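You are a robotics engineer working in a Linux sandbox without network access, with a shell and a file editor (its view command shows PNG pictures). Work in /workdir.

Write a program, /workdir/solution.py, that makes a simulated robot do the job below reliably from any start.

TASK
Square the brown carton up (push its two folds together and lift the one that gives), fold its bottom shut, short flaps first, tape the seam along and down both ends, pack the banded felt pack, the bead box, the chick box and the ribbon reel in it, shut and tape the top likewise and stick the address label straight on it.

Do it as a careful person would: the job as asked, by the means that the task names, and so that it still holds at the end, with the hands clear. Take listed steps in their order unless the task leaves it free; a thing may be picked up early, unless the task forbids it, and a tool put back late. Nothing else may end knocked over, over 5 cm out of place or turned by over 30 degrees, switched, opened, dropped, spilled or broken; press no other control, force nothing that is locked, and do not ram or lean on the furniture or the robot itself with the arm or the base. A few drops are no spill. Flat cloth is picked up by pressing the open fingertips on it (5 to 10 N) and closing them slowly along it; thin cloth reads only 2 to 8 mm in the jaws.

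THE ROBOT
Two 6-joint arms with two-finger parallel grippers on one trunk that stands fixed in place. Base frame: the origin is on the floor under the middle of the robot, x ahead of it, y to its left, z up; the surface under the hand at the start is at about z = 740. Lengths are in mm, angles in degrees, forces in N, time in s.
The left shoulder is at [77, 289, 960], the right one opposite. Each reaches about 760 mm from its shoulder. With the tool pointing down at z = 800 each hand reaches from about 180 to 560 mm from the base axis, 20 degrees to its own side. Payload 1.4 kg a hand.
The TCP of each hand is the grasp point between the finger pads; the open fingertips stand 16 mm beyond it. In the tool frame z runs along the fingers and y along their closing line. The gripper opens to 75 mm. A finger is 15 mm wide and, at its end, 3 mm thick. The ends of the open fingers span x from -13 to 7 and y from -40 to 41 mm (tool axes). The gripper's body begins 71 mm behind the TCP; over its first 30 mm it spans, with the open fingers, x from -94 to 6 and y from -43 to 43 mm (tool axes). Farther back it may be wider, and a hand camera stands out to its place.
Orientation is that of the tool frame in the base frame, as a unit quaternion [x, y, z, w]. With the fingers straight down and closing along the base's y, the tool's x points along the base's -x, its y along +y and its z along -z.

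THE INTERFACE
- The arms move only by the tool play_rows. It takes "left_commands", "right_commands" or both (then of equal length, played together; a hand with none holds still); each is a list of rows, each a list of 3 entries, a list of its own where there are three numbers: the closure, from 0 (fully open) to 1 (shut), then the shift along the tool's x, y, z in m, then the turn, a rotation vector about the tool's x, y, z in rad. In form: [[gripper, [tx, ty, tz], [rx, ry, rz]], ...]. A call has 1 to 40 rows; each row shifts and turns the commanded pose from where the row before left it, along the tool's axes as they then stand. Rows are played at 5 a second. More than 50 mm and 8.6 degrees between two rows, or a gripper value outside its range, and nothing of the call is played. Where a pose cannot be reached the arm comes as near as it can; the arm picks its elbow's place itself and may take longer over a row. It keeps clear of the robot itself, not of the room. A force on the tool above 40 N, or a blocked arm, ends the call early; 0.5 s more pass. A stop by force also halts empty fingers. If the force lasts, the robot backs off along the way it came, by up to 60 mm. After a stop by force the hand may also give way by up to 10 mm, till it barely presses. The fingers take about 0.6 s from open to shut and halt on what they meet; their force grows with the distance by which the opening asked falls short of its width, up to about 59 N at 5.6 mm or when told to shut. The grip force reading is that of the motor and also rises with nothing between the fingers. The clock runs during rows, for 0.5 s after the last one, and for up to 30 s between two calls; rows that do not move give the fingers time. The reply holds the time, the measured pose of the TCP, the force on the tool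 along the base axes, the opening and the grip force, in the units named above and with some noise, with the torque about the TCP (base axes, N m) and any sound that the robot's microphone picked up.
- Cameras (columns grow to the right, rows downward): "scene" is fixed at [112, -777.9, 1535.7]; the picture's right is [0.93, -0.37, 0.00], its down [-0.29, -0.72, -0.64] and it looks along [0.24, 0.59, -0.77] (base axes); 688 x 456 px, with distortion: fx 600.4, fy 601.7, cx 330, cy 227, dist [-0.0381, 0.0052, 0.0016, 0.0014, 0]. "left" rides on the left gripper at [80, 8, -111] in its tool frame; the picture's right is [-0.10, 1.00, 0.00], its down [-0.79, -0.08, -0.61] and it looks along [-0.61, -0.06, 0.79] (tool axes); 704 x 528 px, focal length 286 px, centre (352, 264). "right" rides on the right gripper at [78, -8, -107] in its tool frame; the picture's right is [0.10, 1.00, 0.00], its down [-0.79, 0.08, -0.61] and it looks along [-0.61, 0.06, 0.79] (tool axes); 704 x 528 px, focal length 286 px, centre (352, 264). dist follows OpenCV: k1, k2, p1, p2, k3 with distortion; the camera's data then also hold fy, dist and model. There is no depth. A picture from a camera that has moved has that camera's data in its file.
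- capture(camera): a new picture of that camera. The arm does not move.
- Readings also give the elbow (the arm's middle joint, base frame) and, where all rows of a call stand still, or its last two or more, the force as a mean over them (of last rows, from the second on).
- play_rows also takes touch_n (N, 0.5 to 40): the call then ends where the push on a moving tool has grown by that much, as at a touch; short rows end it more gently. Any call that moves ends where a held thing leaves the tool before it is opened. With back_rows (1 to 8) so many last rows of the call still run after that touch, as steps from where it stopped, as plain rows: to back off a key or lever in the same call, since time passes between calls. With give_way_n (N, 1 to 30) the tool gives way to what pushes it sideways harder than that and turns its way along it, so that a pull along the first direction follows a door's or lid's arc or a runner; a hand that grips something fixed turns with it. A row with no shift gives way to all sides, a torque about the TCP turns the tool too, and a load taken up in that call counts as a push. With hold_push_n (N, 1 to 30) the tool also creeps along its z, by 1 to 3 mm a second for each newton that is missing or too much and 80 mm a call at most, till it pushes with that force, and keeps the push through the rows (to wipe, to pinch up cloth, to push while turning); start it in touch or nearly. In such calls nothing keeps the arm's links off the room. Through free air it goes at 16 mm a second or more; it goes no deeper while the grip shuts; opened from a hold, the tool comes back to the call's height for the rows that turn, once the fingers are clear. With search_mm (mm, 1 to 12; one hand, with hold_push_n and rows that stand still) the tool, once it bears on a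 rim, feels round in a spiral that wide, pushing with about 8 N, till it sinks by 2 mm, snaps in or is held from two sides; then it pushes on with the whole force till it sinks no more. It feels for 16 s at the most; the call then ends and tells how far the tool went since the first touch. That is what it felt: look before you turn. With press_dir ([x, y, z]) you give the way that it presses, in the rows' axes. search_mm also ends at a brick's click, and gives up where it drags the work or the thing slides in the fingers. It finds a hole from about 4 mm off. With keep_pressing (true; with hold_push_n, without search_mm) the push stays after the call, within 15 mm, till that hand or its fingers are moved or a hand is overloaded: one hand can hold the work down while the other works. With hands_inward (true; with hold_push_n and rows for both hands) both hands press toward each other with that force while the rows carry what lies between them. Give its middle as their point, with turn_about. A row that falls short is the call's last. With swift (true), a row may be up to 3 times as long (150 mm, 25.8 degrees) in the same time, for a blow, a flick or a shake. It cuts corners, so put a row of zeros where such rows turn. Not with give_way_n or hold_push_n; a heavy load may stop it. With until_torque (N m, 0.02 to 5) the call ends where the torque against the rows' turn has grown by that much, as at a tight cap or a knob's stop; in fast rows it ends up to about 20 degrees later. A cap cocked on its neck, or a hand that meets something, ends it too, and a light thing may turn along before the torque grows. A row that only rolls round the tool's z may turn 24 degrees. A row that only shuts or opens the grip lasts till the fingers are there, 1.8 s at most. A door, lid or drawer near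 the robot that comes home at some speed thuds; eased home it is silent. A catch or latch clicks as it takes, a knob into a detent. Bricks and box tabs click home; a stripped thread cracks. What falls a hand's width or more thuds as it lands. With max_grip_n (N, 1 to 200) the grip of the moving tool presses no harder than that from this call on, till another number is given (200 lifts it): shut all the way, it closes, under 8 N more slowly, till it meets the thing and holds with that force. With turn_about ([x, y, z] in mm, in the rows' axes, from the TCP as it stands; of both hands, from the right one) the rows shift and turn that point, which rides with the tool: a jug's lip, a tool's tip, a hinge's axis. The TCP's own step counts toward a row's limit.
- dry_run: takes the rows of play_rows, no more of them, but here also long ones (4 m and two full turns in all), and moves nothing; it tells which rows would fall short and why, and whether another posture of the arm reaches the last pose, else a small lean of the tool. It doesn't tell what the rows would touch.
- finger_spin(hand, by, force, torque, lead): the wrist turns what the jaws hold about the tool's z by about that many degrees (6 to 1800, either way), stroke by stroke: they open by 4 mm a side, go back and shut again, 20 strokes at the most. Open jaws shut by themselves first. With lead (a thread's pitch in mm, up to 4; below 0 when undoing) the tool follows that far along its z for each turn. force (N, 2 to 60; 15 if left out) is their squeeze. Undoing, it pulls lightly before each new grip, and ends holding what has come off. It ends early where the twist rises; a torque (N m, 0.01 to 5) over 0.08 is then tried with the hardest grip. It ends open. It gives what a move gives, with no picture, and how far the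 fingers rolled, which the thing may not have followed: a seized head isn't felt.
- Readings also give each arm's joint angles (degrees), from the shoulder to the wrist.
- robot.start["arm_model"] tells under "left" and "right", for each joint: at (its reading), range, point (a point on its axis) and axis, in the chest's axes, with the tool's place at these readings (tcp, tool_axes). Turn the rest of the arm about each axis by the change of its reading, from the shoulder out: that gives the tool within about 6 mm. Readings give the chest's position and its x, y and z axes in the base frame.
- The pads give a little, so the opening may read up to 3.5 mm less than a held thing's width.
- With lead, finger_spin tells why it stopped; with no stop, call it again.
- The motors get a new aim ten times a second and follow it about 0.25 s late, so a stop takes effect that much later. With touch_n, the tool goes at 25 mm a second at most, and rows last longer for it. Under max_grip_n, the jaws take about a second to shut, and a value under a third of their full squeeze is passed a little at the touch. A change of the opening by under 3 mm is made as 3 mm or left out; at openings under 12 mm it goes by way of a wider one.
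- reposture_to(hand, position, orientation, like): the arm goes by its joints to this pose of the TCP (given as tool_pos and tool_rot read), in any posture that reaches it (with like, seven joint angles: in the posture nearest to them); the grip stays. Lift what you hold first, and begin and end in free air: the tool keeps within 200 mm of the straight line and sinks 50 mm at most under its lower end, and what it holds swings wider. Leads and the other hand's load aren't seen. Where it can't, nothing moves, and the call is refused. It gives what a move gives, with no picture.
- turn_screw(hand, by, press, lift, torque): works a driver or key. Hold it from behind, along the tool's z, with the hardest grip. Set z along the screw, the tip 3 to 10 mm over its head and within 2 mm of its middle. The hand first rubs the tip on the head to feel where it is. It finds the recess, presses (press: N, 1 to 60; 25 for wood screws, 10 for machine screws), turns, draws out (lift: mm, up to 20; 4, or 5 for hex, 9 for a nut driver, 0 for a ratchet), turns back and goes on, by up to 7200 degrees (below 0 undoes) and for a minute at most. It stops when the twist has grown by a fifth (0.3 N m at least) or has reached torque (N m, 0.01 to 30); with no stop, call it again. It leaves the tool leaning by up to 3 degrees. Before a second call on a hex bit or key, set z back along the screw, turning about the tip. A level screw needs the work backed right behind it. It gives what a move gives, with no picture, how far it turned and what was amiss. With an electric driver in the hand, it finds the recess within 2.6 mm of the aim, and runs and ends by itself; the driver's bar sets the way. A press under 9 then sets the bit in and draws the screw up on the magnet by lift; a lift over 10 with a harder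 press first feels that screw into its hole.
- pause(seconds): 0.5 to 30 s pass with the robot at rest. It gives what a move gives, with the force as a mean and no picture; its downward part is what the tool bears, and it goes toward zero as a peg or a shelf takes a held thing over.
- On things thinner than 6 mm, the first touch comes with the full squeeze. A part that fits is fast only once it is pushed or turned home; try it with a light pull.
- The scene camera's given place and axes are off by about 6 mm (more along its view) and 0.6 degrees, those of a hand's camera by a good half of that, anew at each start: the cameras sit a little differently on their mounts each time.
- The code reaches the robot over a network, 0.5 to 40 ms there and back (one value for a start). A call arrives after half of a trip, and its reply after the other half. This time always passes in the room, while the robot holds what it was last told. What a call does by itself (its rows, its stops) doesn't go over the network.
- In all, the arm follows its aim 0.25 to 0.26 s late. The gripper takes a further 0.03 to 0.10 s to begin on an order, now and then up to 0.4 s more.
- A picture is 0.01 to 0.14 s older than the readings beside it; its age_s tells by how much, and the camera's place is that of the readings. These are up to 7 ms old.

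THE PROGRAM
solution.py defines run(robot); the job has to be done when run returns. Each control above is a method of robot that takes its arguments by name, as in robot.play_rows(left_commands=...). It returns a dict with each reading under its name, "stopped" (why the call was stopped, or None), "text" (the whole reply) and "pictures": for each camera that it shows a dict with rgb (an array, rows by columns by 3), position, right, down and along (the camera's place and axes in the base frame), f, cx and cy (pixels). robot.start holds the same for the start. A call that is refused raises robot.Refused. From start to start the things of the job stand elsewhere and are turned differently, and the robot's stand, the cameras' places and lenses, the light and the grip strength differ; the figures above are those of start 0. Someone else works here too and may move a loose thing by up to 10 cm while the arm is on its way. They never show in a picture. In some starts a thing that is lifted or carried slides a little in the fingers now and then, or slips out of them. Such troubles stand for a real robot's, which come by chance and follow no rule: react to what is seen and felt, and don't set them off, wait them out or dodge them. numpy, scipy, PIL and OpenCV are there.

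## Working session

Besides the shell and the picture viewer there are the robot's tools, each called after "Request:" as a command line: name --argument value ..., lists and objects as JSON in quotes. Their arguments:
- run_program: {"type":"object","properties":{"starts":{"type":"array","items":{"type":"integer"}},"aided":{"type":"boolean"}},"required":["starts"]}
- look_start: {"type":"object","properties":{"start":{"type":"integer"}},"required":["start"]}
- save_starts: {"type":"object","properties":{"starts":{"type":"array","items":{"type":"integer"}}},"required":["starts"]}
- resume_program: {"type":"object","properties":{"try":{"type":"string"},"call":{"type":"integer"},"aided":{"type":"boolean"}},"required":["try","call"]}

Start 0 reads:
t: 0.0
left_tool_pos: [312.0, 115.9, 995.2]
left_tool_rot: [0.002, 1.0, -0.003, -0.001]
left_force: [-0.4, 0.4, 0.5]
left_moment: [0.02, -0.02, -0.03]
left_grip_width: 75.0
left_grip_force: 0.0
left_joint angles: [31.7, 17.0, 0.0, 81.6, 81.3, 89.7, 31.6]
left_elbow: [143.0, 249.0, 1212.0]
right_tool_pos: [325.3, -223.2, 986.6]
right_tool_rot: [-0.001, 1.0, 0.002, 0.0]
right_force: [0.5, -0.3, 0.2]
right_moment: [0.03, 0.01, 0.0]
right_grip_width: 75.0
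right_grip_force: 0.0
right_joint angles: [13.9, 10.1, 0.0, 92.1, 77.8, 89.8, 13.8]
right_elbow: [124.1, -284.0, 1220.1]
chest position: [0.2, 0.1, 959.9]
chest axes: [[1.0, 0.0, 0.0], [0.0, 1.0, 0.0], [0.0, 0.0, 1.0]]
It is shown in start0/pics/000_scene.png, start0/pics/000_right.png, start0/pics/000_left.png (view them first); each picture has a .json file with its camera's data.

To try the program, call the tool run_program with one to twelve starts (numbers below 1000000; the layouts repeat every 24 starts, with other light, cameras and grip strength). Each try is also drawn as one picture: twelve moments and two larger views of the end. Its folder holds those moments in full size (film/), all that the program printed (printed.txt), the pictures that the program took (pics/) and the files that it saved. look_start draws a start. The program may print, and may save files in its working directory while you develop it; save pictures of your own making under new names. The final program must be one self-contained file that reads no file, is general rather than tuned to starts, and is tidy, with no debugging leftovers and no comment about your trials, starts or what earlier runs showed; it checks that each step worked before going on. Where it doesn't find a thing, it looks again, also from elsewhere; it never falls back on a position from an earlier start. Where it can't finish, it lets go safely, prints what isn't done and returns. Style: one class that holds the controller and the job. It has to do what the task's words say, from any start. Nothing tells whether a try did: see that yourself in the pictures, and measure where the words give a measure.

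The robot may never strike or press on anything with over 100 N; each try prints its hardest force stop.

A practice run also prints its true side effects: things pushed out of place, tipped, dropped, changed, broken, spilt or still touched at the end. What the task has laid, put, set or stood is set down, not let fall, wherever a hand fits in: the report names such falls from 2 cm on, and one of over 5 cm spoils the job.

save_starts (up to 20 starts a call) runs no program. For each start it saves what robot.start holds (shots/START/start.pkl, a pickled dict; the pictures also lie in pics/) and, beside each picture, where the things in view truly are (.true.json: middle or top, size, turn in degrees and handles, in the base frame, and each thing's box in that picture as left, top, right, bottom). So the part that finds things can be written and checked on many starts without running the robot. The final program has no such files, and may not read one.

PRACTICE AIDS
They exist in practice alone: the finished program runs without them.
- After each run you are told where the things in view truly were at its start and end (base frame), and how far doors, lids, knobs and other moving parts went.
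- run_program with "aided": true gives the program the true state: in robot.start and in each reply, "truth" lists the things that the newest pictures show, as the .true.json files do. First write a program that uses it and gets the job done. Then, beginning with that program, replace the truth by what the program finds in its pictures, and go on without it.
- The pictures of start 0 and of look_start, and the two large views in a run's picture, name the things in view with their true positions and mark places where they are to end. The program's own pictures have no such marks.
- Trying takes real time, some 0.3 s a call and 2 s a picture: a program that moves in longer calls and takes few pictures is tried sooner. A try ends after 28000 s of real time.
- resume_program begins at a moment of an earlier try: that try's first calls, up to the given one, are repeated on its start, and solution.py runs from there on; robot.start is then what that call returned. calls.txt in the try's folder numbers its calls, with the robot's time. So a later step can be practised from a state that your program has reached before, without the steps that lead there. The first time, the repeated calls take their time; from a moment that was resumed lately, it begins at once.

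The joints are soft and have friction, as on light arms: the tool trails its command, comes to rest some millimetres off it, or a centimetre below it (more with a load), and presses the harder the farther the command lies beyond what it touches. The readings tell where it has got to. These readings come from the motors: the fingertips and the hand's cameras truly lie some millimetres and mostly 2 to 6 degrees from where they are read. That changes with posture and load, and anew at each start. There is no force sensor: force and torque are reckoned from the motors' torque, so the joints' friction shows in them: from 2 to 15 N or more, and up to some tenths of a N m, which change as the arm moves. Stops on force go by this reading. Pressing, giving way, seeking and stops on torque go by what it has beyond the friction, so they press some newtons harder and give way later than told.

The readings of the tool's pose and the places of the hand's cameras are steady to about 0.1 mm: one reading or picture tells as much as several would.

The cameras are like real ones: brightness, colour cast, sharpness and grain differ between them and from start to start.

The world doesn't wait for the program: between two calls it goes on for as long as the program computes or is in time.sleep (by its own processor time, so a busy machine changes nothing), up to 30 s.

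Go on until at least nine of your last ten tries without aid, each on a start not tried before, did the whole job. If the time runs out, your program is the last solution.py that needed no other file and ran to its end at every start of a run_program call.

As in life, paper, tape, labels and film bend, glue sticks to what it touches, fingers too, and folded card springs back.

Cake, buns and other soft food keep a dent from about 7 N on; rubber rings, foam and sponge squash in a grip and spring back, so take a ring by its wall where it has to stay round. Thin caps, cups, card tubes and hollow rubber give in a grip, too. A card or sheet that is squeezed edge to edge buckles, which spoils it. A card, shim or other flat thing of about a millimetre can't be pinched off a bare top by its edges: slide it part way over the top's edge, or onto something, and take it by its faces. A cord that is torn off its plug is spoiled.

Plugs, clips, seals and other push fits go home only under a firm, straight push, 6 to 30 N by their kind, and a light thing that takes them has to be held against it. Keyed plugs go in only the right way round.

```bash
cd /workdir; ls -laR . | head -50; cat start0/pics/*.json; nproc; free -g; python3 -V; pip list 2>/dev/null
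```

```text
.:
total 16
drwxr-xr-x  4 agent agent 4096 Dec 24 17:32 .
drwxr-xr-x 22 root  root  4096 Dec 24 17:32 ..
drwxr-xr-x  2 agent agent 4096 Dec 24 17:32 pics
drwxr-xr-x  3 agent agent 4096 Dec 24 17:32 start0

./pics:
total 8
drwxr-xr-x 2 agent agent 4096 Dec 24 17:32 .
drwxr-xr-x 4 agent agent 4096 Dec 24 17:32 ..

./start0:
total 12
drwxr-xr-x 3 agent agent 4096 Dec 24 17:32 .
drwxr-xr-x 4 agent agent 4096 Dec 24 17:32 ..
drwxr-xr-x 2 agent agent 4096 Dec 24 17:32 pics

./start0/pics:
total 1468
drwxr-xr-x 2 agent agent   4096 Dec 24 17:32 .
drwxr-xr-x 3 agent agent   4096 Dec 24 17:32 ..
-rw-r--r-- 1 agent agent    197 Jan  1  1970 000_left.json
-rw-r--r-- 1 agent agent 482252 Jan  1  1970 000_left.png
-rw-r--r-- 1 agent agent    195 Jan  1  1970 000_right.json
-rw-r--r-- 1 agent agent 591170 Jan  1  1970 000_right.png
-rw-r--r-- 1 agent agent    275 Jan  1  1970 000_scene.json
-rw-r--r-- 1 agent agent 402327 Jan  1  1970 000_scene.png
{"position": [231.4, 125.4, 1106.7], "right": [0.0992, 0.995, -0.0057], "down": [0.7875, -0.0749, 0.6117], "along": [0.6083, -0.0652, -0.7911], "f": 286.0, "cx": 352.0, "cy": 264.0, "age_s": 0.039}{"position": [246.8, -231.8, 1094.4], "right": [-0.0997, 0.995, 0.0037], "down": [0.7868, 0.0766, 0.6124], "along": [0.6091, 0.064, -0.7905], "f": 286.0, "cx": 352.0, "cy": 264.0, "age_s": 0.021}{"position": [112.0, -777.9, 1535.7], "right": [0.9271, -0.3748, 0.0], "down": [-0.2893, -0.7156, -0.6358], "along": [0.2383, 0.5894, -0.7719], "f": 600.4, "cx": 330.0, "cy": 227.0, "fy": 601.7, "dist": [-0.0381, 0.0052, 0.0016, 0.0014, 0], "model": "radial", "age_s": 0.048}2
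               total        used        free      shared  buff/cache   available
Mem:               3           0           3           0           0           3
Swap:              0           0           0
Python 3.13.15
```

View /workdir/start0/pics/000_scene.png

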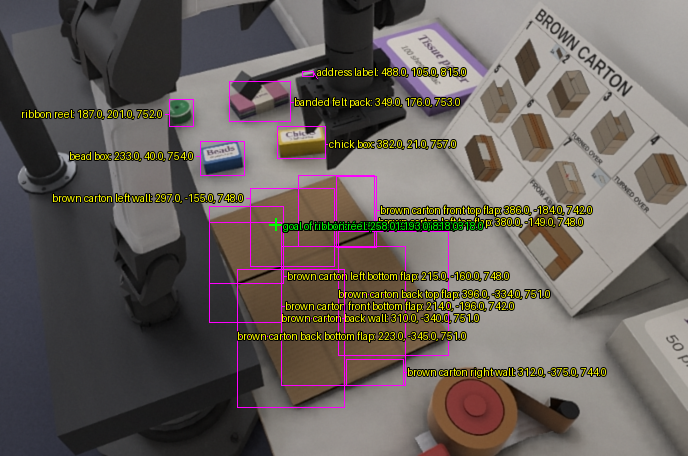

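View /workdir/start0/pics/000_left.png

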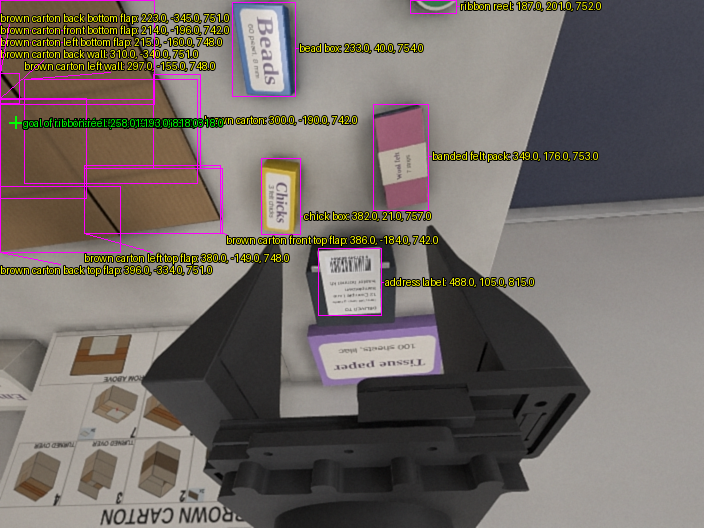

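View /workdir/start0/pics/000_right.png

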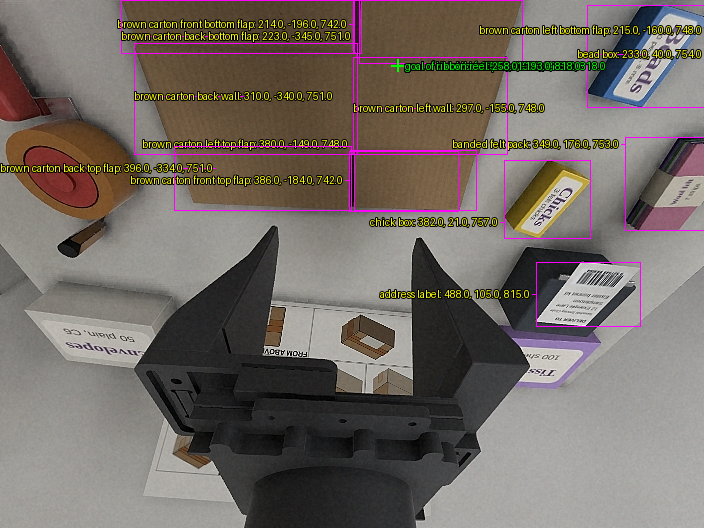

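Request:
save_starts --starts '[0,1,2,3,4,5,6,7,8,9,10,11]'

```text
shots/0: start.pkl, pics/000_scene.true.json, pics/000_right.true.json, pics/000_left.true.json
shots/1: start.pkl, pics/000_scene.true.json, pics/000_right.true.json, pics/000_left.true.json
shots/2: start.pkl, pics/000_scene.true.json, pics/000_right.true.json, pics/000_left.true.json
shots/3: start.pkl, pics/000_scene.true.json, pics/000_right.true.json, pics/000_left.true.json
shots/4: start.pkl, pics/000_scene.true.json, pics/000_right.true.json, pics/000_left.true.json
shots/5: start.pkl, pics/000_scene.true.json, pics/000_right.true.json, pics/000_left.true.json
shots/6: start.pkl, pics/000_scene.true.json, pics/000_right.true.json, pics/000_left.true.json
shots/7: start.pkl, pics/000_scene.true.json, pics/000_right.true.json, pics/000_left.true.json
shots/8: start.pkl, pics/000_scene.true.json, pics/000_right.true.json, pics/000_left.true.json
shots/9: start.pkl, pics/000_scene.true.json, pics/000_right.true.json, pics/000_left.true.json
shots/10: start.pkl, pics/000_scene.true.json, pics/000_right.true.json, pics/000_left.true.json
shots/11: start.pkl, pics/000_scene.true.json, pics/000_right.true.json, pics/000_left.true.json
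```

```bash
cd /workdir; ls -R shots/0; cat shots/0/pics/000_scene.true.json; echo; python3 -c "
import pickle,pprint
s=pickle.load(open('shots/0/start.pkl','rb'))
for k,v in s.items():
    if k=='pictures':
        for c,p in v.items():
            print(c,{a:(b if a!='rgb' else b.shape) for a,b in p.items()})
    else:
        print(k); pprint.pprint(v,width=200)
"; python3 -c "
import numpy, scipy, cv2, PIL; print(numpy.__version__, scipy.__version__, cv2.__version__, PIL.__version__)"; python3 -c "import matplotlib"; python3 -c "import mujoco"; which gcc g++ cc
```

```text
shots/0:
pics
start.pkl

shots/0/pics:
000_left.json
000_left.png
000_left.true.json
000_right.json
000_right.png
000_right.true.json
000_scene.json
000_scene.png
000_scene.true.json
{"time_s": 0.0, "things": [{"name": "brown carton", "centre": [300.0, -190.0, 742.0], "size": [220.0, 96.0, 4.0], "yaw": -86.0, "tilt": 0, "foot_top_z": [740.0, 743.0]}, {"name": "banded felt pack", "centre": [349.0, 176.0, 753.0], "size": [111.0, 53.0, 26.0], "yaw": -172.0, "tilt": 0, "foot_top_z": [740.0, 766.0], "box": [229, 81, 290, 121]}, {"name": "brown carton inside", "top": [258.0, -193.0, 818.0], "size": [208.0, 138.0], "yaw": -86.0}, {"name": "bead box", "centre": [233.0, 40.0, 754.0], "size": [70.0, 45.0, 28.0], "yaw": -6.0, "tilt": 0, "foot_top_z": [740.0, 768.0], "box": [200, 141, 244, 175]}, {"name": "chick box", "centre": [382.0, 21.0, 757.0], "size": [85.0, 40.0, 35.0], "yaw": -13.0, "tilt": 0, "foot_top_z": [740.0, 775.0], "box": [277, 126, 325, 158]}, {"name": "ribbon reel", "centre": [187.0, 201.0, 752.0], "size": [54.0, 54.0, 24.0], "yaw": 100.0, "tilt": 0, "foot_top_z": [740.0, 764.0], "box": [169, 99, 193, 126]}, {"name": "address label", "centre": [488.0, 105.0, 815.0], "size": [76.0, 114.0, 0.0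], "yaw": -90.0, "tilt": 0, "foot_top_z": [814.0, 816.0], "box": [302, 71, 313, 76]}, {"name": "brown carton left wall", "centre": [297.0, -155.0, 748.0], "moves": "turns", "axis": [-1.0, -0.07, 0.0], "pivot": [302.0, -230.0, 749.0], "now": 2.0, "shut_open": [90.0, 0.0], "box": [250, 188, 334, 266]}, {"name": "brown carton front top flap", "centre": [386.0, -184.0, 742.0], "handles": [[416.0, -182.0, 742.0]], "moves": "turns", "axis": [0.07, -1.0, 0.0], "pivot": [348.0, -187.0, 742.0], "now": 0.0, "shut_open": [90.0, 0.0], "box": [336, 176, 376, 247]}, {"name": "brown carton left top flap", "centre": [380.0, -149.0, 748.0], "handles": [[409.0, -147.0, 748.0]], "moves": "turns", "axis": [-0.07, 1.0, -0.03], "pivot": [342.0, -152.0, 748.0], "now": 0.0, "shut_open": [90.0, 0.0], "box": [298, 175, 374, 246]}, {"name": "brown carton back wall", "centre": [310.0, -340.0, 751.0], "moves": "turns", "axis": [-1.0, -0.07, 0.0], "pivot": [317.0, -449.0, 749.0], "now": 178.0, "shut_open": [90.0, 0.0], "box": [281, 246, 405, 385]}, {"name": "brown carton back top flap", "centre": [396.0, -334.0, 751.0], "handles": [[425.0, -332.0, 751.0]], "moves": "turns", "axis": [-0.07, 1.0, 0.0], "pivot": [358.0, -336.0, 751.0], "now": 0.0, "shut_open": [90.0, 0.0], "box": [338, 231, 448, 355]}, {"name": "brown carton left bottom flap", "centre": [215.0, -160.0, 748.0], "handles": [[187.0, -186.0, 749.0]], "moves": "turns", "axis": [0.07, -1.0, 0.03], "pivot": [253.0, -158.0, 748.0], "now": 0.0, "shut_open": [90.0, 0.0], "box": [209, 206, 283, 283]}, {"name": "brown carton front bottom flap", "centre": [214.0, -196.0, 742.0], "handles": [[181.0, -162.0, 742.0]], "moves": "turns", "axis": [-0.07, 1.0, 0.0], "pivot": [252.0, -193.0, 742.0], "now": 0.0, "shut_open": [90.0, 0.0], "box": [209, 222, 281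, 322]}, {"name": "brown carton back bottom flap", "centre": [223.0, -345.0, 751.0], "handles": [[196.0, -383.0, 751.0]], "moves": "turns", "axis": [0.07, -1.0, 0.0], "pivot": [262.0, -343.0, 751.0], "now": 0.0, "shut_open": [90.0, 0.0], "box": [237, 269, 344, 407]}, {"name": "brown carton right wall", "centre": [312.0, -375.0, 744.0], "moves": "turns", "axis": [-1.0, -0.07, 0.0], "pivot": [307.0, -300.0, 743.0], "now": 2.0, "shut_open": [90.0, 0.0], "box": [346, 359, 403, 385]}]}
stopped
None
text
('t: 0.0\n'
 'left_tool_pos: [312.0, 115.9, 995.2]\n'
 'left_tool_rot: [0.002, 1.0, -0.003, -0.001]\n'
 'left_force: [-0.4, 0.4, 0.5]\n'
 'left_moment: [0.02, -0.02, -0.03]\n'
 'left_grip_width: 75.0\n'
 'left_grip_force: 0.0\n'
 'left_joint angles: [31.7, 17.0, 0.0, 81.6, 81.3, 89.7, 31.6]\n'
 'left_elbow: [143.0, 249.0, 1212.0]\n'
 'right_tool_pos: [325.3, -223.2, 986.6]\n'
 'right_tool_rot: [-0.001, 1.0, 0.002, 0.0]\n'
 'right_force: [0.5, -0.3, 0.2]\n'
 'right_moment: [0.03, 0.01, 0.0]\n'
 'right_grip_width: 75.0\n'
 'right_grip_force: 0.0\n'
 'right_joint angles: [13.9, 10.1, 0.0, 92.1, 77.8, 89.8, 13.8]\n'
 'right_elbow: [124.1, -284.0, 1220.1]\n'
 'chest position: [0.2, 0.1, 959.9]\n'
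 'chest axes: [[1.0, 0.0, 0.0], [0.0, 1.0, 0.0], [0.0, 0.0, 1.0]]')
t
0.0
left_tool_pos
[312.0, 115.9, 995.2]
left_tool_rot
[0.002, 1.0, -0.003, -0.001]
left_force
[-0.4, 0.4, 0.5]
left_moment
[0.02, -0.02, -0.03]
left_grip_width
75.0
left_grip_force
0.0
left_joint angles
[31.7, 17.0, 0.0, 81.6, 81.3, 89.7, 31.6]
left_elbow
[143.0, 249.0, 1212.0]
right_tool_pos
[325.3, -223.2, 986.6]
right_tool_rot
[-0.001, 1.0, 0.002, 0.0]
right_force
[0.5, -0.3, 0.2]
right_moment
[0.03, 0.01, 0.0]
right_grip_width
75.0
right_grip_force
0.0
right_joint angles
[13.9, 10.1, 0.0, 92.1, 77.8, 89.8, 13.8]
right_elbow
[124.1, -284.0, 1220.1]
chest position
[0.2, 0.1, 959.9]
chest axes
[[1.0, 0.0, 0.0], [0.0, 1.0, 0.0], [0.0, 0.0, 1.0]]
scene {'position': array([ 112. , -777.9, 1535.7]), 'right': array([ 0.9271, -0.3748,  0.    ]), 'down': array([-0.2893, -0.7156, -0.6358]), 'along': array([ 0.2383,  0.5894, -0.7719]), 'f': 600.4, 'cx': 330.0, 'cy': 227.0, 'fy': 601.7, 'dist': array([-0.0381,  0.0052,  0.0016,  0.0014,  0.    ]), 'model': 'radial', 'age_s': 0.048, 'rgb': (456, 688, 3)}
right {'position': array([ 246.8, -231.8, 1094.4]), 'right': array([-0.0997,  0.995 ,  0.0037]), 'down': array([0.7868, 0.0766, 0.6124]), 'along': array([ 0.6091,  0.064 , -0.7905]), 'f': 286.0, 'cx': 352.0, 'cy': 264.0, 'age_s': 0.021, 'rgb': (528, 704, 3)}
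left {'position': array([ 231.4,  125.4, 1106.7]), 'right': array([ 0.0992,  0.995 , -0.0057]), 'down': array([ 0.7875, -0.0749,  0.6117]), 'along': array([ 0.6083, -0.0652, -0.7911]), 'f': 286.0, 'cx': 352.0, 'cy': 264.0, 'age_s': 0.039, 'rgb': (528, 704, 3)}
arm_model
{'left': {'at': [31.74, 16.99, 0.0, 81.57, 81.34, 89.67, 31.57],
          'axis': [[0.0, 0.0, -1.0], [0.5261, 0.8505, 0.0], [0.0, 0.0, 0.0], [0.5261, 0.8505, 0.0], [0.5261, 0.8505, 0.0], [0.8505, -0.5261, 0.0017], [0.0016, 0.0058, 1.0]],
          'point': [[60.0, 300.0, -40.9], [77.0, 289.5, 0.0], [77.0, 289.5, 0.0], [142.6, 248.9, 252.5], [356.2, 116.7, 275.3], [389.9, 95.9, 201.4], [356.3, 116.5, 166.0]],
          'range': [[-148.0, 173.0], [-88.0, 118.0], [0.0, 0.0], [2.0, 175.0], [-88.0, 88.0], [2.0, 178.0], [-118.0, 118.0]],
          'slides': [False, False, False, False, False, False, False],
          'tcp': [312.1, 115.9, 35.1],
          'tool_axes': [[-1.0, 0.003, 0.0015], [0.003, 1.0, -0.0058], [-0.0016, -0.0058, -1.0]]},
 'right': {'at': [13.86, 10.09, 0.0, 92.08, 77.78, 89.8, 13.8],
           'axis': [[0.0, 0.0, 1.0], [-0.2395, 0.9709, 0.0], [0.0, 0.0, 0.0], [-0.2395, 0.9709, 0.0], [-0.2395, 0.9709, 0.0], [-0.9709, -0.2395, -0.0009], [0.0, 0.0037, -1.0]],
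           'point': [[60.0, -300.0, -40.9], [79.4, -295.2, 0.0], [79.4, -295.2, 0.0], [124.3, -284.1, 259.9], [369.1, -223.7, 266.9], [407.5, -214.3, 193.0], [369.2, -223.6, 157.6]],
           'range': [[-148.0, 173.0], [-88.0, 118.0], [0.0, 0.0], [2.0, 175.0], [-88.0, 88.0], [2.0, 178.0], [-118.0, 118.0]],
           'slides': [False, False, False, False, False, False, False],
           'tcp': [325.2, -223.2, 26.6],
           'tool_axes': [[-1.0, -0.001, 0.0], [-0.001, 1.0, 0.0037], [0.0, 0.0037, -1.0]]}}
2.3.5 1.16.1 4.12.0 12.3.0Traceback (most recent call last):
  File "<string>", line 1, in <module>
    import matplotlib
ModuleNotFoundError: No module named 'matplotlib'
which: no gcc in (/usr/local/sbin:/usr/local/bin:/usr/sbin:/usr/bin:/sbin:/bin)
which: no g++ in (/usr/local/sbin:/usr/local/bin:/usr/sbin:/usr/bin:/sbin:/bin)
which: no cc in (/usr/local/sbin:/usr/local/bin:/usr/sbin:/usr/bin:/sbin:/bin)
```

Request:
save_starts --starts '[12,13,14,15,16,17,18,19,20,21,22,23]'

```text
shots/12: start.pkl, pics/000_scene.true.json, pics/000_right.true.json, pics/000_left.true.json
shots/13: start.pkl, pics/000_scene.true.json, pics/000_right.true.json, pics/000_left.true.json
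shots/14: start.pkl, pics/000_scene.true.json, pics/000_right.true.json, pics/000_left.true.json
shots/15: start.pkl, pics/000_scene.true.json, pics/000_right.true.json, pics/000_left.true.json
shots/16: start.pkl, pics/000_scene.true.json, pics/000_right.true.json, pics/000_left.true.json
shots/17: start.pkl, pics/000_scene.true.json, pics/000_right.true.json, pics/000_left.true.json
shots/18: start.pkl, pics/000_scene.true.json, pics/000_right.true.json, pics/000_left.true.json
shots/19: start.pkl, pics/000_scene.true.json, pics/000_right.true.json, pics/000_left.true.json
shots/20: start.pkl, pics/000_scene.true.json, pics/000_right.true.json, pics/000_left.true.json
shots/21: start.pkl, pics/000_scene.true.json, pics/000_right.true.json, pics/000_left.true.json
shots/22: start.pkl, pics/000_scene.true.json, pics/000_right.true.json, pics/000_left.true.json
shots/23: start.pkl, pics/000_scene.true.json, pics/000_right.true.json, pics/000_left.true.json
```

```bash
cd /workdir; mkdir -p v; python3 -c "
import pickle,cv2,numpy as np
for part in range(4):
    ims=[pickle.load(open(f'shots/{i}/start.pkl','rb'))['pictures']['scene']['rgb'] for i in range(part*6,part*6+6)]
    ims=[cv2.resize(i,(688,456)) for i in ims]
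    g=np.vstack([np.hstack(ims[r*2:r*2+2]) for r in range(3)])
    cv2.imwrite(f'v/scenes{part}.png',g[...,::-1])
s=pickle.load(open('shots/0/start.pkl','rb'))
im=s['pictures']['scene']['rgb']
cv2.imwrite('v/board.png',cv2.resize(im[0:320,430:688,::-1],None,fx=4,fy=4,interpolation=cv2.INTER_CUBIC))
"; python3 -c "
import json
for i in range(24):
    d={}
    for c in ['scene','left','right']:
        for t in json.load(open(f'shots/{i}/pics/000_{c}.true.json'))['things']:
            d[t['name']]=t
    print(i)
    for n,t in d.items():
        if 'flap' in n or 'wall' in n: continue
        print('   ',n,t.get('centre',t.get('top')),t.get('size'),t.get('yaw'),t.get('foot_top_z'))
"
```

```text
0
    brown carton [300.0, -190.0, 742.0] [220.0, 96.0, 4.0] -86.0 [740.0, 743.0]
    banded felt pack [349.0, 176.0, 753.0] [111.0, 53.0, 26.0] -172.0 [740.0, 766.0]
    brown carton inside [258.0, -193.0, 818.0] [208.0, 138.0] -86.0 None
    bead box [233.0, 40.0, 754.0] [70.0, 45.0, 28.0] -6.0 [740.0, 768.0]
    chick box [382.0, 21.0, 757.0] [85.0, 40.0, 35.0] -13.0 [740.0, 775.0]
    ribbon reel [187.0, 201.0, 752.0] [54.0, 54.0, 24.0] 100.0 [740.0, 764.0]
    address label [488.0, 105.0, 815.0] [76.0, 114.0, 0.0] -90.0 [814.0, 816.0]
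1
    brown carton [433.0, -105.0, 742.0] [220.0, 96.0, 4.0] -90.0 [740.0, 743.0]
    banded felt pack [288.0, 242.0, 753.0] [111.0, 53.0, 26.0] 80.0 [740.0, 766.0]
    brown carton inside [391.0, -105.0, 818.0] [208.0, 138.0] -90.0 None
    bead box [372.0, 131.0, 754.0] [70.0, 45.0, 28.0] 160.0 [740.0, 768.0]
    chick box [629.0, 25.0, 757.0] [85.0, 40.0, 35.0] 136.0 [740.0, 775.0]
    ribbon reel [415.0, 279.0, 752.0] [54.0, 54.0, 24.0] 103.0 [740.0, 764.0]
    address label [588.0, 155.0, 815.0] [76.0, 114.0, 0.0] -90.0 [814.0, 816.0]
2
    brown carton [355.0, -129.0, 742.0] [220.0, 96.0, 4.0] -76.0 [740.0, 743.0]
    banded felt pack [403.0, 106.0, 753.0] [111.0, 53.0, 26.0] -8.0 [740.0, 766.0]
    brown carton inside [314.0, -139.0, 818.0] [208.0, 138.0] -76.0 None
    bead box [389.0, 236.0, 754.0] [70.0, 45.0, 28.0] -91.0 [740.0, 768.0]
    chick box [563.0, -53.0, 757.0] [85.0, 40.0, 35.0] -10.0 [740.0, 775.0]
    ribbon reel [288.0, 113.0, 752.0] [54.0, 54.0, 24.0] 78.0 [740.0, 764.0]
    address label [555.0, 149.0, 815.0] [76.0, 114.0, 0.0] -106.0 [814.0, 816.0]
    label feeder [580.0, 141.0, 777.0] [120.0, 118.0, 75.0] -106.0 [740.0, 815.0]
3
    banded felt pack [374.0, 183.0, 753.0] [111.0, 53.0, 26.0] 85.0 [740.0, 766.0]
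    brown carton inside [409.0, -212.0, 818.0] [208.0, 138.0] -178.0 None
    bead box [194.0, 177.0, 754.0] [70.0, 45.0, 28.0] 4.0 [740.0, 768.0]
    chick box [331.0, -30.0, 757.0] [85.0, 40.0, 35.0] 91.0 [740.0, 775.0]
    ribbon reel [252.0, -7.0, 752.0] [54.0, 54.0, 24.0] 90.0 [740.0, 764.0]
    address label [488.0, 55.0, 815.0] [76.0, 114.0, 0.0] -90.0 [814.0, 816.0]
    label feeder [514.0, 55.0, 777.0] [120.0, 118.0, 75.0] -90.0 [740.0, 815.0]
4
    brown carton [422.0, -153.0, 742.0] [220.0, 96.0, 4.0] -99.0 [740.0, 743.0]
    banded felt pack [489.0, 286.0, 753.0] [111.0, 53.0, 26.0] -27.0 [740.0, 766.0]
    brown carton inside [380.0, -147.0, 818.0] [208.0, 138.0] -99.0 None
    bead box [314.0, 62.0, 754.0] [70.0, 45.0, 28.0] 156.0 [740.0, 768.0]
    chick box [478.0, 135.0, 757.0] [85.0, 40.0, 35.0] -107.0 [740.0, 775.0]
    ribbon reel [326.0, 317.0, 752.0] [54.0, 54.0, 24.0] -111.0 [740.0, 764.0]
    address label [611.0, 87.0, 815.0] [76.0, 114.0, 0.0] -117.0 [814.0, 816.0]
5
    brown carton [468.0, -168.0, 742.0] [220.0, 96.0, 4.0] -33.0 [740.0, 743.0]
    banded felt pack [499.0, 71.0, 753.0] [111.0, 53.0, 26.0] 109.0 [740.0, 766.0]
    brown carton inside [445.0, -203.0, 818.0] [208.0, 138.0] -33.0 None
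    bead box [498.0, 181.0, 754.0] [70.0, 45.0, 28.0] -4.0 [740.0, 768.0]
    chick box [647.0, -27.0, 757.0] [85.0, 40.0, 35.0] 117.0 [740.0, 775.0]
    ribbon reel [402.0, 99.0, 752.0] [54.0, 54.0, 24.0] 102.0 [740.0, 764.0]
    address label [651.0, 220.0, 815.0] [76.0, 114.0, 0.0] -90.0 [814.0, 816.0]
6
    brown carton [526.0, -149.0, 742.0] [220.0, 96.0, 4.0] -84.0 [740.0, 743.0]
    banded felt pack [492.0, 219.0, 753.0] [111.0, 53.0, 26.0] -100.0 [740.0, 766.0]
    brown carton inside [484.0, -154.0, 818.0] [208.0, 138.0] -84.0 None
    bead box [328.0, 162.0, 754.0] [70.0, 45.0, 28.0] 57.0 [740.0, 768.0]
    chick box [436.0, 37.0, 757.0] [85.0, 40.0, 35.0] -113.0 [740.0, 775.0]
    ribbon reel [327.0, 1.0, 752.0] [54.0, 54.0, 24.0] -147.0 [740.0, 764.0]
    address label [613.0, 117.0, 815.0] [76.0, 114.0, 0.0] -108.0 [814.0, 816.0]
7
    banded felt pack [409.0, 217.0, 753.0] [111.0, 53.0, 26.0] 163.0 [740.0, 766.0]
    brown carton inside [333.0, -206.0, 818.0] [208.0, 138.0] -67.0 None
    bead box [338.0, 60.0, 754.0] [70.0, 45.0, 28.0] -82.0 [740.0, 768.0]
    chick box [555.0, 160.0, 757.0] [85.0, 40.0, 35.0] -20.0 [740.0, 775.0]
    ribbon reel [438.0, 53.0, 752.0] [54.0, 54.0, 24.0] 87.0 [740.0, 764.0]
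    address label [630.0, 37.0, 815.0] [76.0, 114.0, 0.0] -92.0 [814.0, 816.0]
    red tape gun [488.0, -510.0, 769.0] [307.0, 125.0, 58.0] 3.0 [740.0, 798.0]
8
    banded felt pack [285.0, 208.0, 753.0] [111.0, 53.0, 26.0] 165.0 [740.0, 766.0]
    brown carton inside [351.0, -241.0, 818.0] [208.0, 138.0] -116.0 None
    bead box [245.0, 56.0, 754.0] [70.0, 45.0, 28.0] -61.0 [740.0, 768.0]
    chick box [441.0, 57.0, 757.0] [85.0, 40.0, 35.0] -123.0 [740.0, 775.0]
    ribbon reel [299.0, -43.0, 752.0] [54.0, 54.0, 24.0] 27.0 [740.0, 764.0]
    address label [562.0, 138.0, 815.0] [76.0, 114.0, 0.0] -115.0 [814.0, 816.0]
9
    brown carton [424.0, -142.0, 742.0] [220.0, 96.0, 4.0] -112.0 [740.0, 743.0]
    banded felt pack [430.0, 159.0, 753.0] [111.0, 53.0, 26.0] 39.0 [740.0, 766.0]
    brown carton inside [385.0, -127.0, 818.0] [208.0, 138.0] -112.0 None
    bead box [307.0, 66.0, 754.0] [70.0, 45.0, 28.0] 129.0 [740.0, 768.0]
    chick box [303.0, 190.0, 757.0] [85.0, 40.0, 35.0] 21.0 [740.0, 775.0]
    ribbon reel [516.0, 45.0, 752.0] [54.0, 54.0, 24.0] 161.0 [740.0, 764.0]
    address label [556.0, 169.0, 815.0] [76.0, 114.0, 0.0] -101.0 [814.0, 816.0]
10
    brown carton [374.0, -277.0, 742.0] [220.0, 96.0, 4.0] -98.0 [740.0, 743.0]
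    banded felt pack [258.0, 103.0, 753.0] [111.0, 53.0, 26.0] -178.0 [740.0, 766.0]
    brown carton inside [333.0, -271.0, 818.0] [208.0, 138.0] -98.0 None
    bead box [517.0, -132.0, 754.0] [70.0, 45.0, 28.0] 26.0 [740.0, 768.0]
    chick box [393.0, -88.0, 757.0] [85.0, 40.0, 35.0] -112.0 [740.0, 775.0]
    ribbon reel [366.0, 30.0, 752.0] [54.0, 54.0, 24.0] -42.0 [740.0, 764.0]
    address label [488.0, 5.0, 815.0] [76.0, 114.0, 0.0] -90.0 [814.0, 816.0]
    label feeder [514.0, 5.0, 777.0] [120.0, 118.0, 75.0] -90.0 [740.0, 815.0]
11
    brown carton [440.0, -248.0, 742.0] [220.0, 96.0, 4.0] -7.0 [740.0, 743.0]
    banded felt pack [520.0, 158.0, 753.0] [111.0, 53.0, 26.0] -119.0 [740.0, 766.0]
    brown carton inside [435.0, -290.0, 818.0] [208.0, 138.0] -7.0 None
    bead box [511.0, 28.0, 754.0] [70.0, 45.0, 28.0] -23.0 [740.0, 768.0]
    chick box [663.0, -40.0, 757.0] [85.0, 40.0, 35.0] 34.0 [740.0, 775.0]
    ribbon reel [353.0, 76.0, 752.0] [54.0, 54.0, 24.0] -89.0 [740.0, 764.0]
    address label [654.0, 144.0, 815.0] [76.0, 114.0, 0.0] -93.0 [814.0, 816.0]
12
    brown carton [434.0, -232.0, 742.0] [220.0, 96.0, 4.0] -99.0 [740.0, 743.0]
    banded felt pack [359.0, 135.0, 753.0] [111.0, 53.0, 26.0] -78.0 [740.0, 766.0]
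    brown carton inside [393.0, -225.0, 818.0] [208.0, 138.0] -99.0 None
    bead box [245.0, -118.0, 754.0] [70.0, 45.0, 28.0] 112.0 [740.0, 768.0]
    chick box [207.0, 32.0, 757.0] [85.0, 40.0, 35.0] 64.0 [740.0, 775.0]
    ribbon reel [374.0, -50.0, 752.0] [54.0, 54.0, 24.0] 134.0 [740.0, 764.0]
    address label [467.0, 25.0, 815.0] [76.0, 114.0, 0.0] -89.0 [814.0, 816.0]
    label feeder [493.0, 25.0, 777.0] [120.0, 118.0, 75.0] -89.0 [740.0, 815.0]
13
    brown carton [383.0, -105.0, 742.0] [220.0, 96.0, 4.0] -90.0 [740.0, 743.0]
    banded felt pack [249.0, 94.0, 753.0] [111.0, 53.0, 26.0] 108.0 [740.0, 766.0]
    brown carton inside [341.0, -105.0, 818.0] [208.0, 138.0] -90.0 None
    bead box [350.0, 100.0, 754.0] [70.0, 45.0, 28.0] -49.0 [740.0, 768.0]
    chick box [423.0, 76.0, 757.0] [85.0, 40.0, 35.0] -90.0 [740.0, 775.0]
    ribbon reel [273.0, 259.0, 752.0] [54.0, 54.0, 24.0] -118.0 [740.0, 764.0]
    address label [538.0, 155.0, 815.0] [76.0, 114.0, 0.0] -90.0 [814.0, 816.0]
14
    brown carton [448.0, -254.0, 742.0] [220.0, 96.0, 4.0] -96.0 [740.0, 743.0]
    banded felt pack [545.0, 8.0, 753.0] [111.0, 53.0, 26.0] -87.0 [740.0, 766.0]
    brown carton inside [406.0, -250.0, 818.0] [208.0, 138.0] -96.0 None
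    bead box [583.0, 121.0, 754.0] [70.0, 45.0, 28.0] 19.0 [740.0, 768.0]
    chick box [466.0, 107.0, 757.0] [85.0, 40.0, 35.0] 8.0 [740.0, 775.0]
    ribbon reel [367.0, 96.0, 752.0] [54.0, 54.0, 24.0] 146.0 [740.0, 764.0]
    address label [638.0, 5.0, 815.0] [76.0, 114.0, 0.0] -90.0 [814.0, 816.0]
    label feeder [664.0, 5.0, 777.0] [120.0, 118.0, 75.0] -90.0 [740.0, 815.0]
15
    brown carton [504.0, -326.0, 742.0] [220.0, 96.0, 4.0] -101.0 [740.0, 743.0]
    banded felt pack [522.0, 56.0, 753.0] [111.0, 53.0, 26.0] 160.0 [740.0, 766.0]
    brown carton inside [463.0, -317.0, 818.0] [208.0, 138.0] -101.0 None
    bead box [429.0, -54.0, 754.0] [70.0, 45.0, 28.0] 8.0 [740.0, 768.0]
    chick box [573.0, -135.0, 757.0] [85.0, 40.0, 35.0] 174.0 [740.0, 775.0]
    ribbon reel [362.0, 141.0, 752.0] [54.0, 54.0, 24.0] 72.0 [740.0, 764.0]
    address label [652.0, 41.0, 815.0] [76.0, 114.0, 0.0] -103.0 [814.0, 816.0]
16
    brown carton [491.0, -267.0, 742.0] [220.0, 96.0, 4.0] -20.0 [740.0, 743.0]
    banded felt pack [532.0, 167.0, 753.0] [111.0, 53.0, 26.0] -68.0 [740.0, 766.0]
    brown carton inside [477.0, -307.0, 818.0] [208.0, 138.0] -20.0 None
    bead box [384.0, -63.0, 754.0] [70.0, 45.0, 28.0] 158.0 [740.0, 768.0]
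    chick box [454.0, 33.0, 757.0] [85.0, 40.0, 35.0] -11.0 [740.0, 775.0]
    ribbon reel [377.0, 174.0, 752.0] [54.0, 54.0, 24.0] 122.0 [740.0, 764.0]
    address label [656.0, 50.0, 815.0] [76.0, 114.0, 0.0] -117.0 [814.0, 816.0]
17
    banded felt pack [432.0, 65.0, 753.0] [111.0, 53.0, 26.0] 89.0 [740.0, 766.0]
    brown carton inside [511.0, -180.0, 818.0] [208.0, 138.0] -141.0 None
    bead box [324.0, 1.0, 754.0] [70.0, 45.0, 28.0] -38.0 [740.0, 768.0]
    chick box [607.0, 26.0, 757.0] [85.0, 40.0, 35.0] 177.0 [740.0, 775.0]
    ribbon reel [384.0, 195.0, 752.0] [54.0, 54.0, 24.0] 126.0 [740.0, 764.0]
    address label [590.0, 160.0, 815.0] [76.0, 114.0, 0.0] -64.0 [814.0, 816.0]
    label feeder [613.0, 172.0, 777.0] [120.0, 118.0, 75.0] -64.0 [740.0, 815.0]
18
    brown carton [377.0, -207.0, 742.0] [220.0, 96.0, 4.0] -84.0 [740.0, 743.0]
    banded felt pack [361.0, 54.0, 753.0] [111.0, 53.0, 26.0] -86.0 [740.0, 766.0]
    brown carton inside [335.0, -211.0, 818.0] [208.0, 138.0] -84.0 None
    bead box [220.0, 243.0, 754.0] [70.0, 45.0, 28.0] 93.0 [740.0, 768.0]
    chick box [263.0, 48.0, 757.0] [85.0, 40.0, 35.0] 44.0 [740.0, 775.0]
    ribbon reel [311.0, 202.0, 752.0] [54.0, 54.0, 24.0] 116.0 [740.0, 764.0]
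    address label [516.0, 98.0, 815.0] [76.0, 114.0, 0.0] -104.0 [814.0, 816.0]
    label feeder [541.0, 91.0, 777.0] [120.0, 118.0, 75.0] -104.0 [740.0, 815.0]
19
    brown carton [503.0, -85.0, 742.0] [220.0, 96.0, 4.0] -94.0 [740.0, 743.0]
    banded felt pack [486.0, 285.0, 753.0] [111.0, 53.0, 26.0] -82.0 [740.0, 766.0]
    brown carton inside [461.0, -82.0, 818.0] [208.0, 138.0] -94.0 None
    bead box [377.0, 92.0, 754.0] [70.0, 45.0, 28.0] 120.0 [740.0, 768.0]
    chick box [356.0, 211.0, 757.0] [85.0, 40.0, 35.0] 140.0 [740.0, 775.0]
    ribbon reel [369.0, 346.0, 752.0] [54.0, 54.0, 24.0] 164.0 [740.0, 764.0]
    address label [669.0, 175.0, 815.0] [76.0, 114.0, 0.0] -98.0 [814.0, 816.0]
20
    banded felt pack [460.0, 125.0, 753.0] [111.0, 53.0, 26.0] 93.0 [740.0, 766.0]
    brown carton inside [392.0, -276.0, 818.0] [208.0, 138.0] -91.0 None
    bead box [552.0, -117.0, 754.0] [70.0, 45.0, 28.0] 131.0 [740.0, 768.0]
    chick box [316.0, 45.0, 757.0] [85.0, 40.0, 35.0] -170.0 [740.0, 775.0]
    ribbon reel [279.0, 151.0, 752.0] [54.0, 54.0, 24.0] -70.0 [740.0, 764.0]
    address label [588.0, 55.0, 815.0] [76.0, 114.0, 0.0] -90.0 [814.0, 816.0]
21
    brown carton [395.0, -184.0, 742.0] [220.0, 96.0, 4.0] -85.0 [740.0, 743.0]
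    banded felt pack [284.0, 87.0, 753.0] [111.0, 53.0, 26.0] -11.0 [740.0, 766.0]
    brown carton inside [353.0, -188.0, 818.0] [208.0, 138.0] -85.0 None
    bead box [418.0, 108.0, 754.0] [70.0, 45.0, 28.0] -162.0 [740.0, 768.0]
    chick box [385.0, -16.0, 757.0] [85.0, 40.0, 35.0] -13.0 [740.0, 775.0]
    ribbon reel [392.0, 219.0, 752.0] [54.0, 54.0, 24.0] -72.0 [740.0, 764.0]
    address label [540.0, 106.0, 815.0] [76.0, 114.0, 0.0] -83.0 [814.0, 816.0]
22
    brown carton [445.0, -317.0, 742.0] [220.0, 96.0, 4.0] -95.0 [740.0, 743.0]
    banded felt pack [603.0, -108.0, 753.0] [111.0, 53.0, 26.0] -18.0 [740.0, 766.0]
    brown carton inside [403.0, -313.0, 818.0] [208.0, 138.0] -95.0 None
    bead box [342.0, -93.0, 754.0] [70.0, 45.0, 28.0] 87.0 [740.0, 768.0]
    chick box [451.0, 205.0, 757.0] [85.0, 40.0, 35.0] -143.0 [740.0, 775.0]
    ribbon reel [458.0, 15.0, 752.0] [54.0, 54.0, 24.0] 172.0 [740.0, 764.0]
    address label [617.0, 71.0, 815.0] [76.0, 114.0, 0.0] -91.0 [814.0, 816.0]
23
    banded felt pack [398.0, 172.0, 753.0] [111.0, 53.0, 26.0] -2.0 [740.0, 766.0]
    brown carton inside [518.0, -193.0, 818.0] [208.0, 138.0] -121.0 None
    bead box [387.0, -82.0, 754.0] [70.0, 45.0, 28.0] -166.0 [740.0, 768.0]
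    chick box [343.0, 15.0, 757.0] [85.0, 40.0, 35.0] -161.0 [740.0, 775.0]
    ribbon reel [288.0, 165.0, 752.0] [54.0, 54.0, 24.0] 129.0 [740.0, 764.0]
    address label [596.0, 69.0, 815.0] [76.0, 114.0, 0.0] -65.0 [814.0, 816.0]
    label feeder [619.0, 80.0, 777.0] [120.0, 118.0, 75.0] -65.0 [740.0, 815.0]
```

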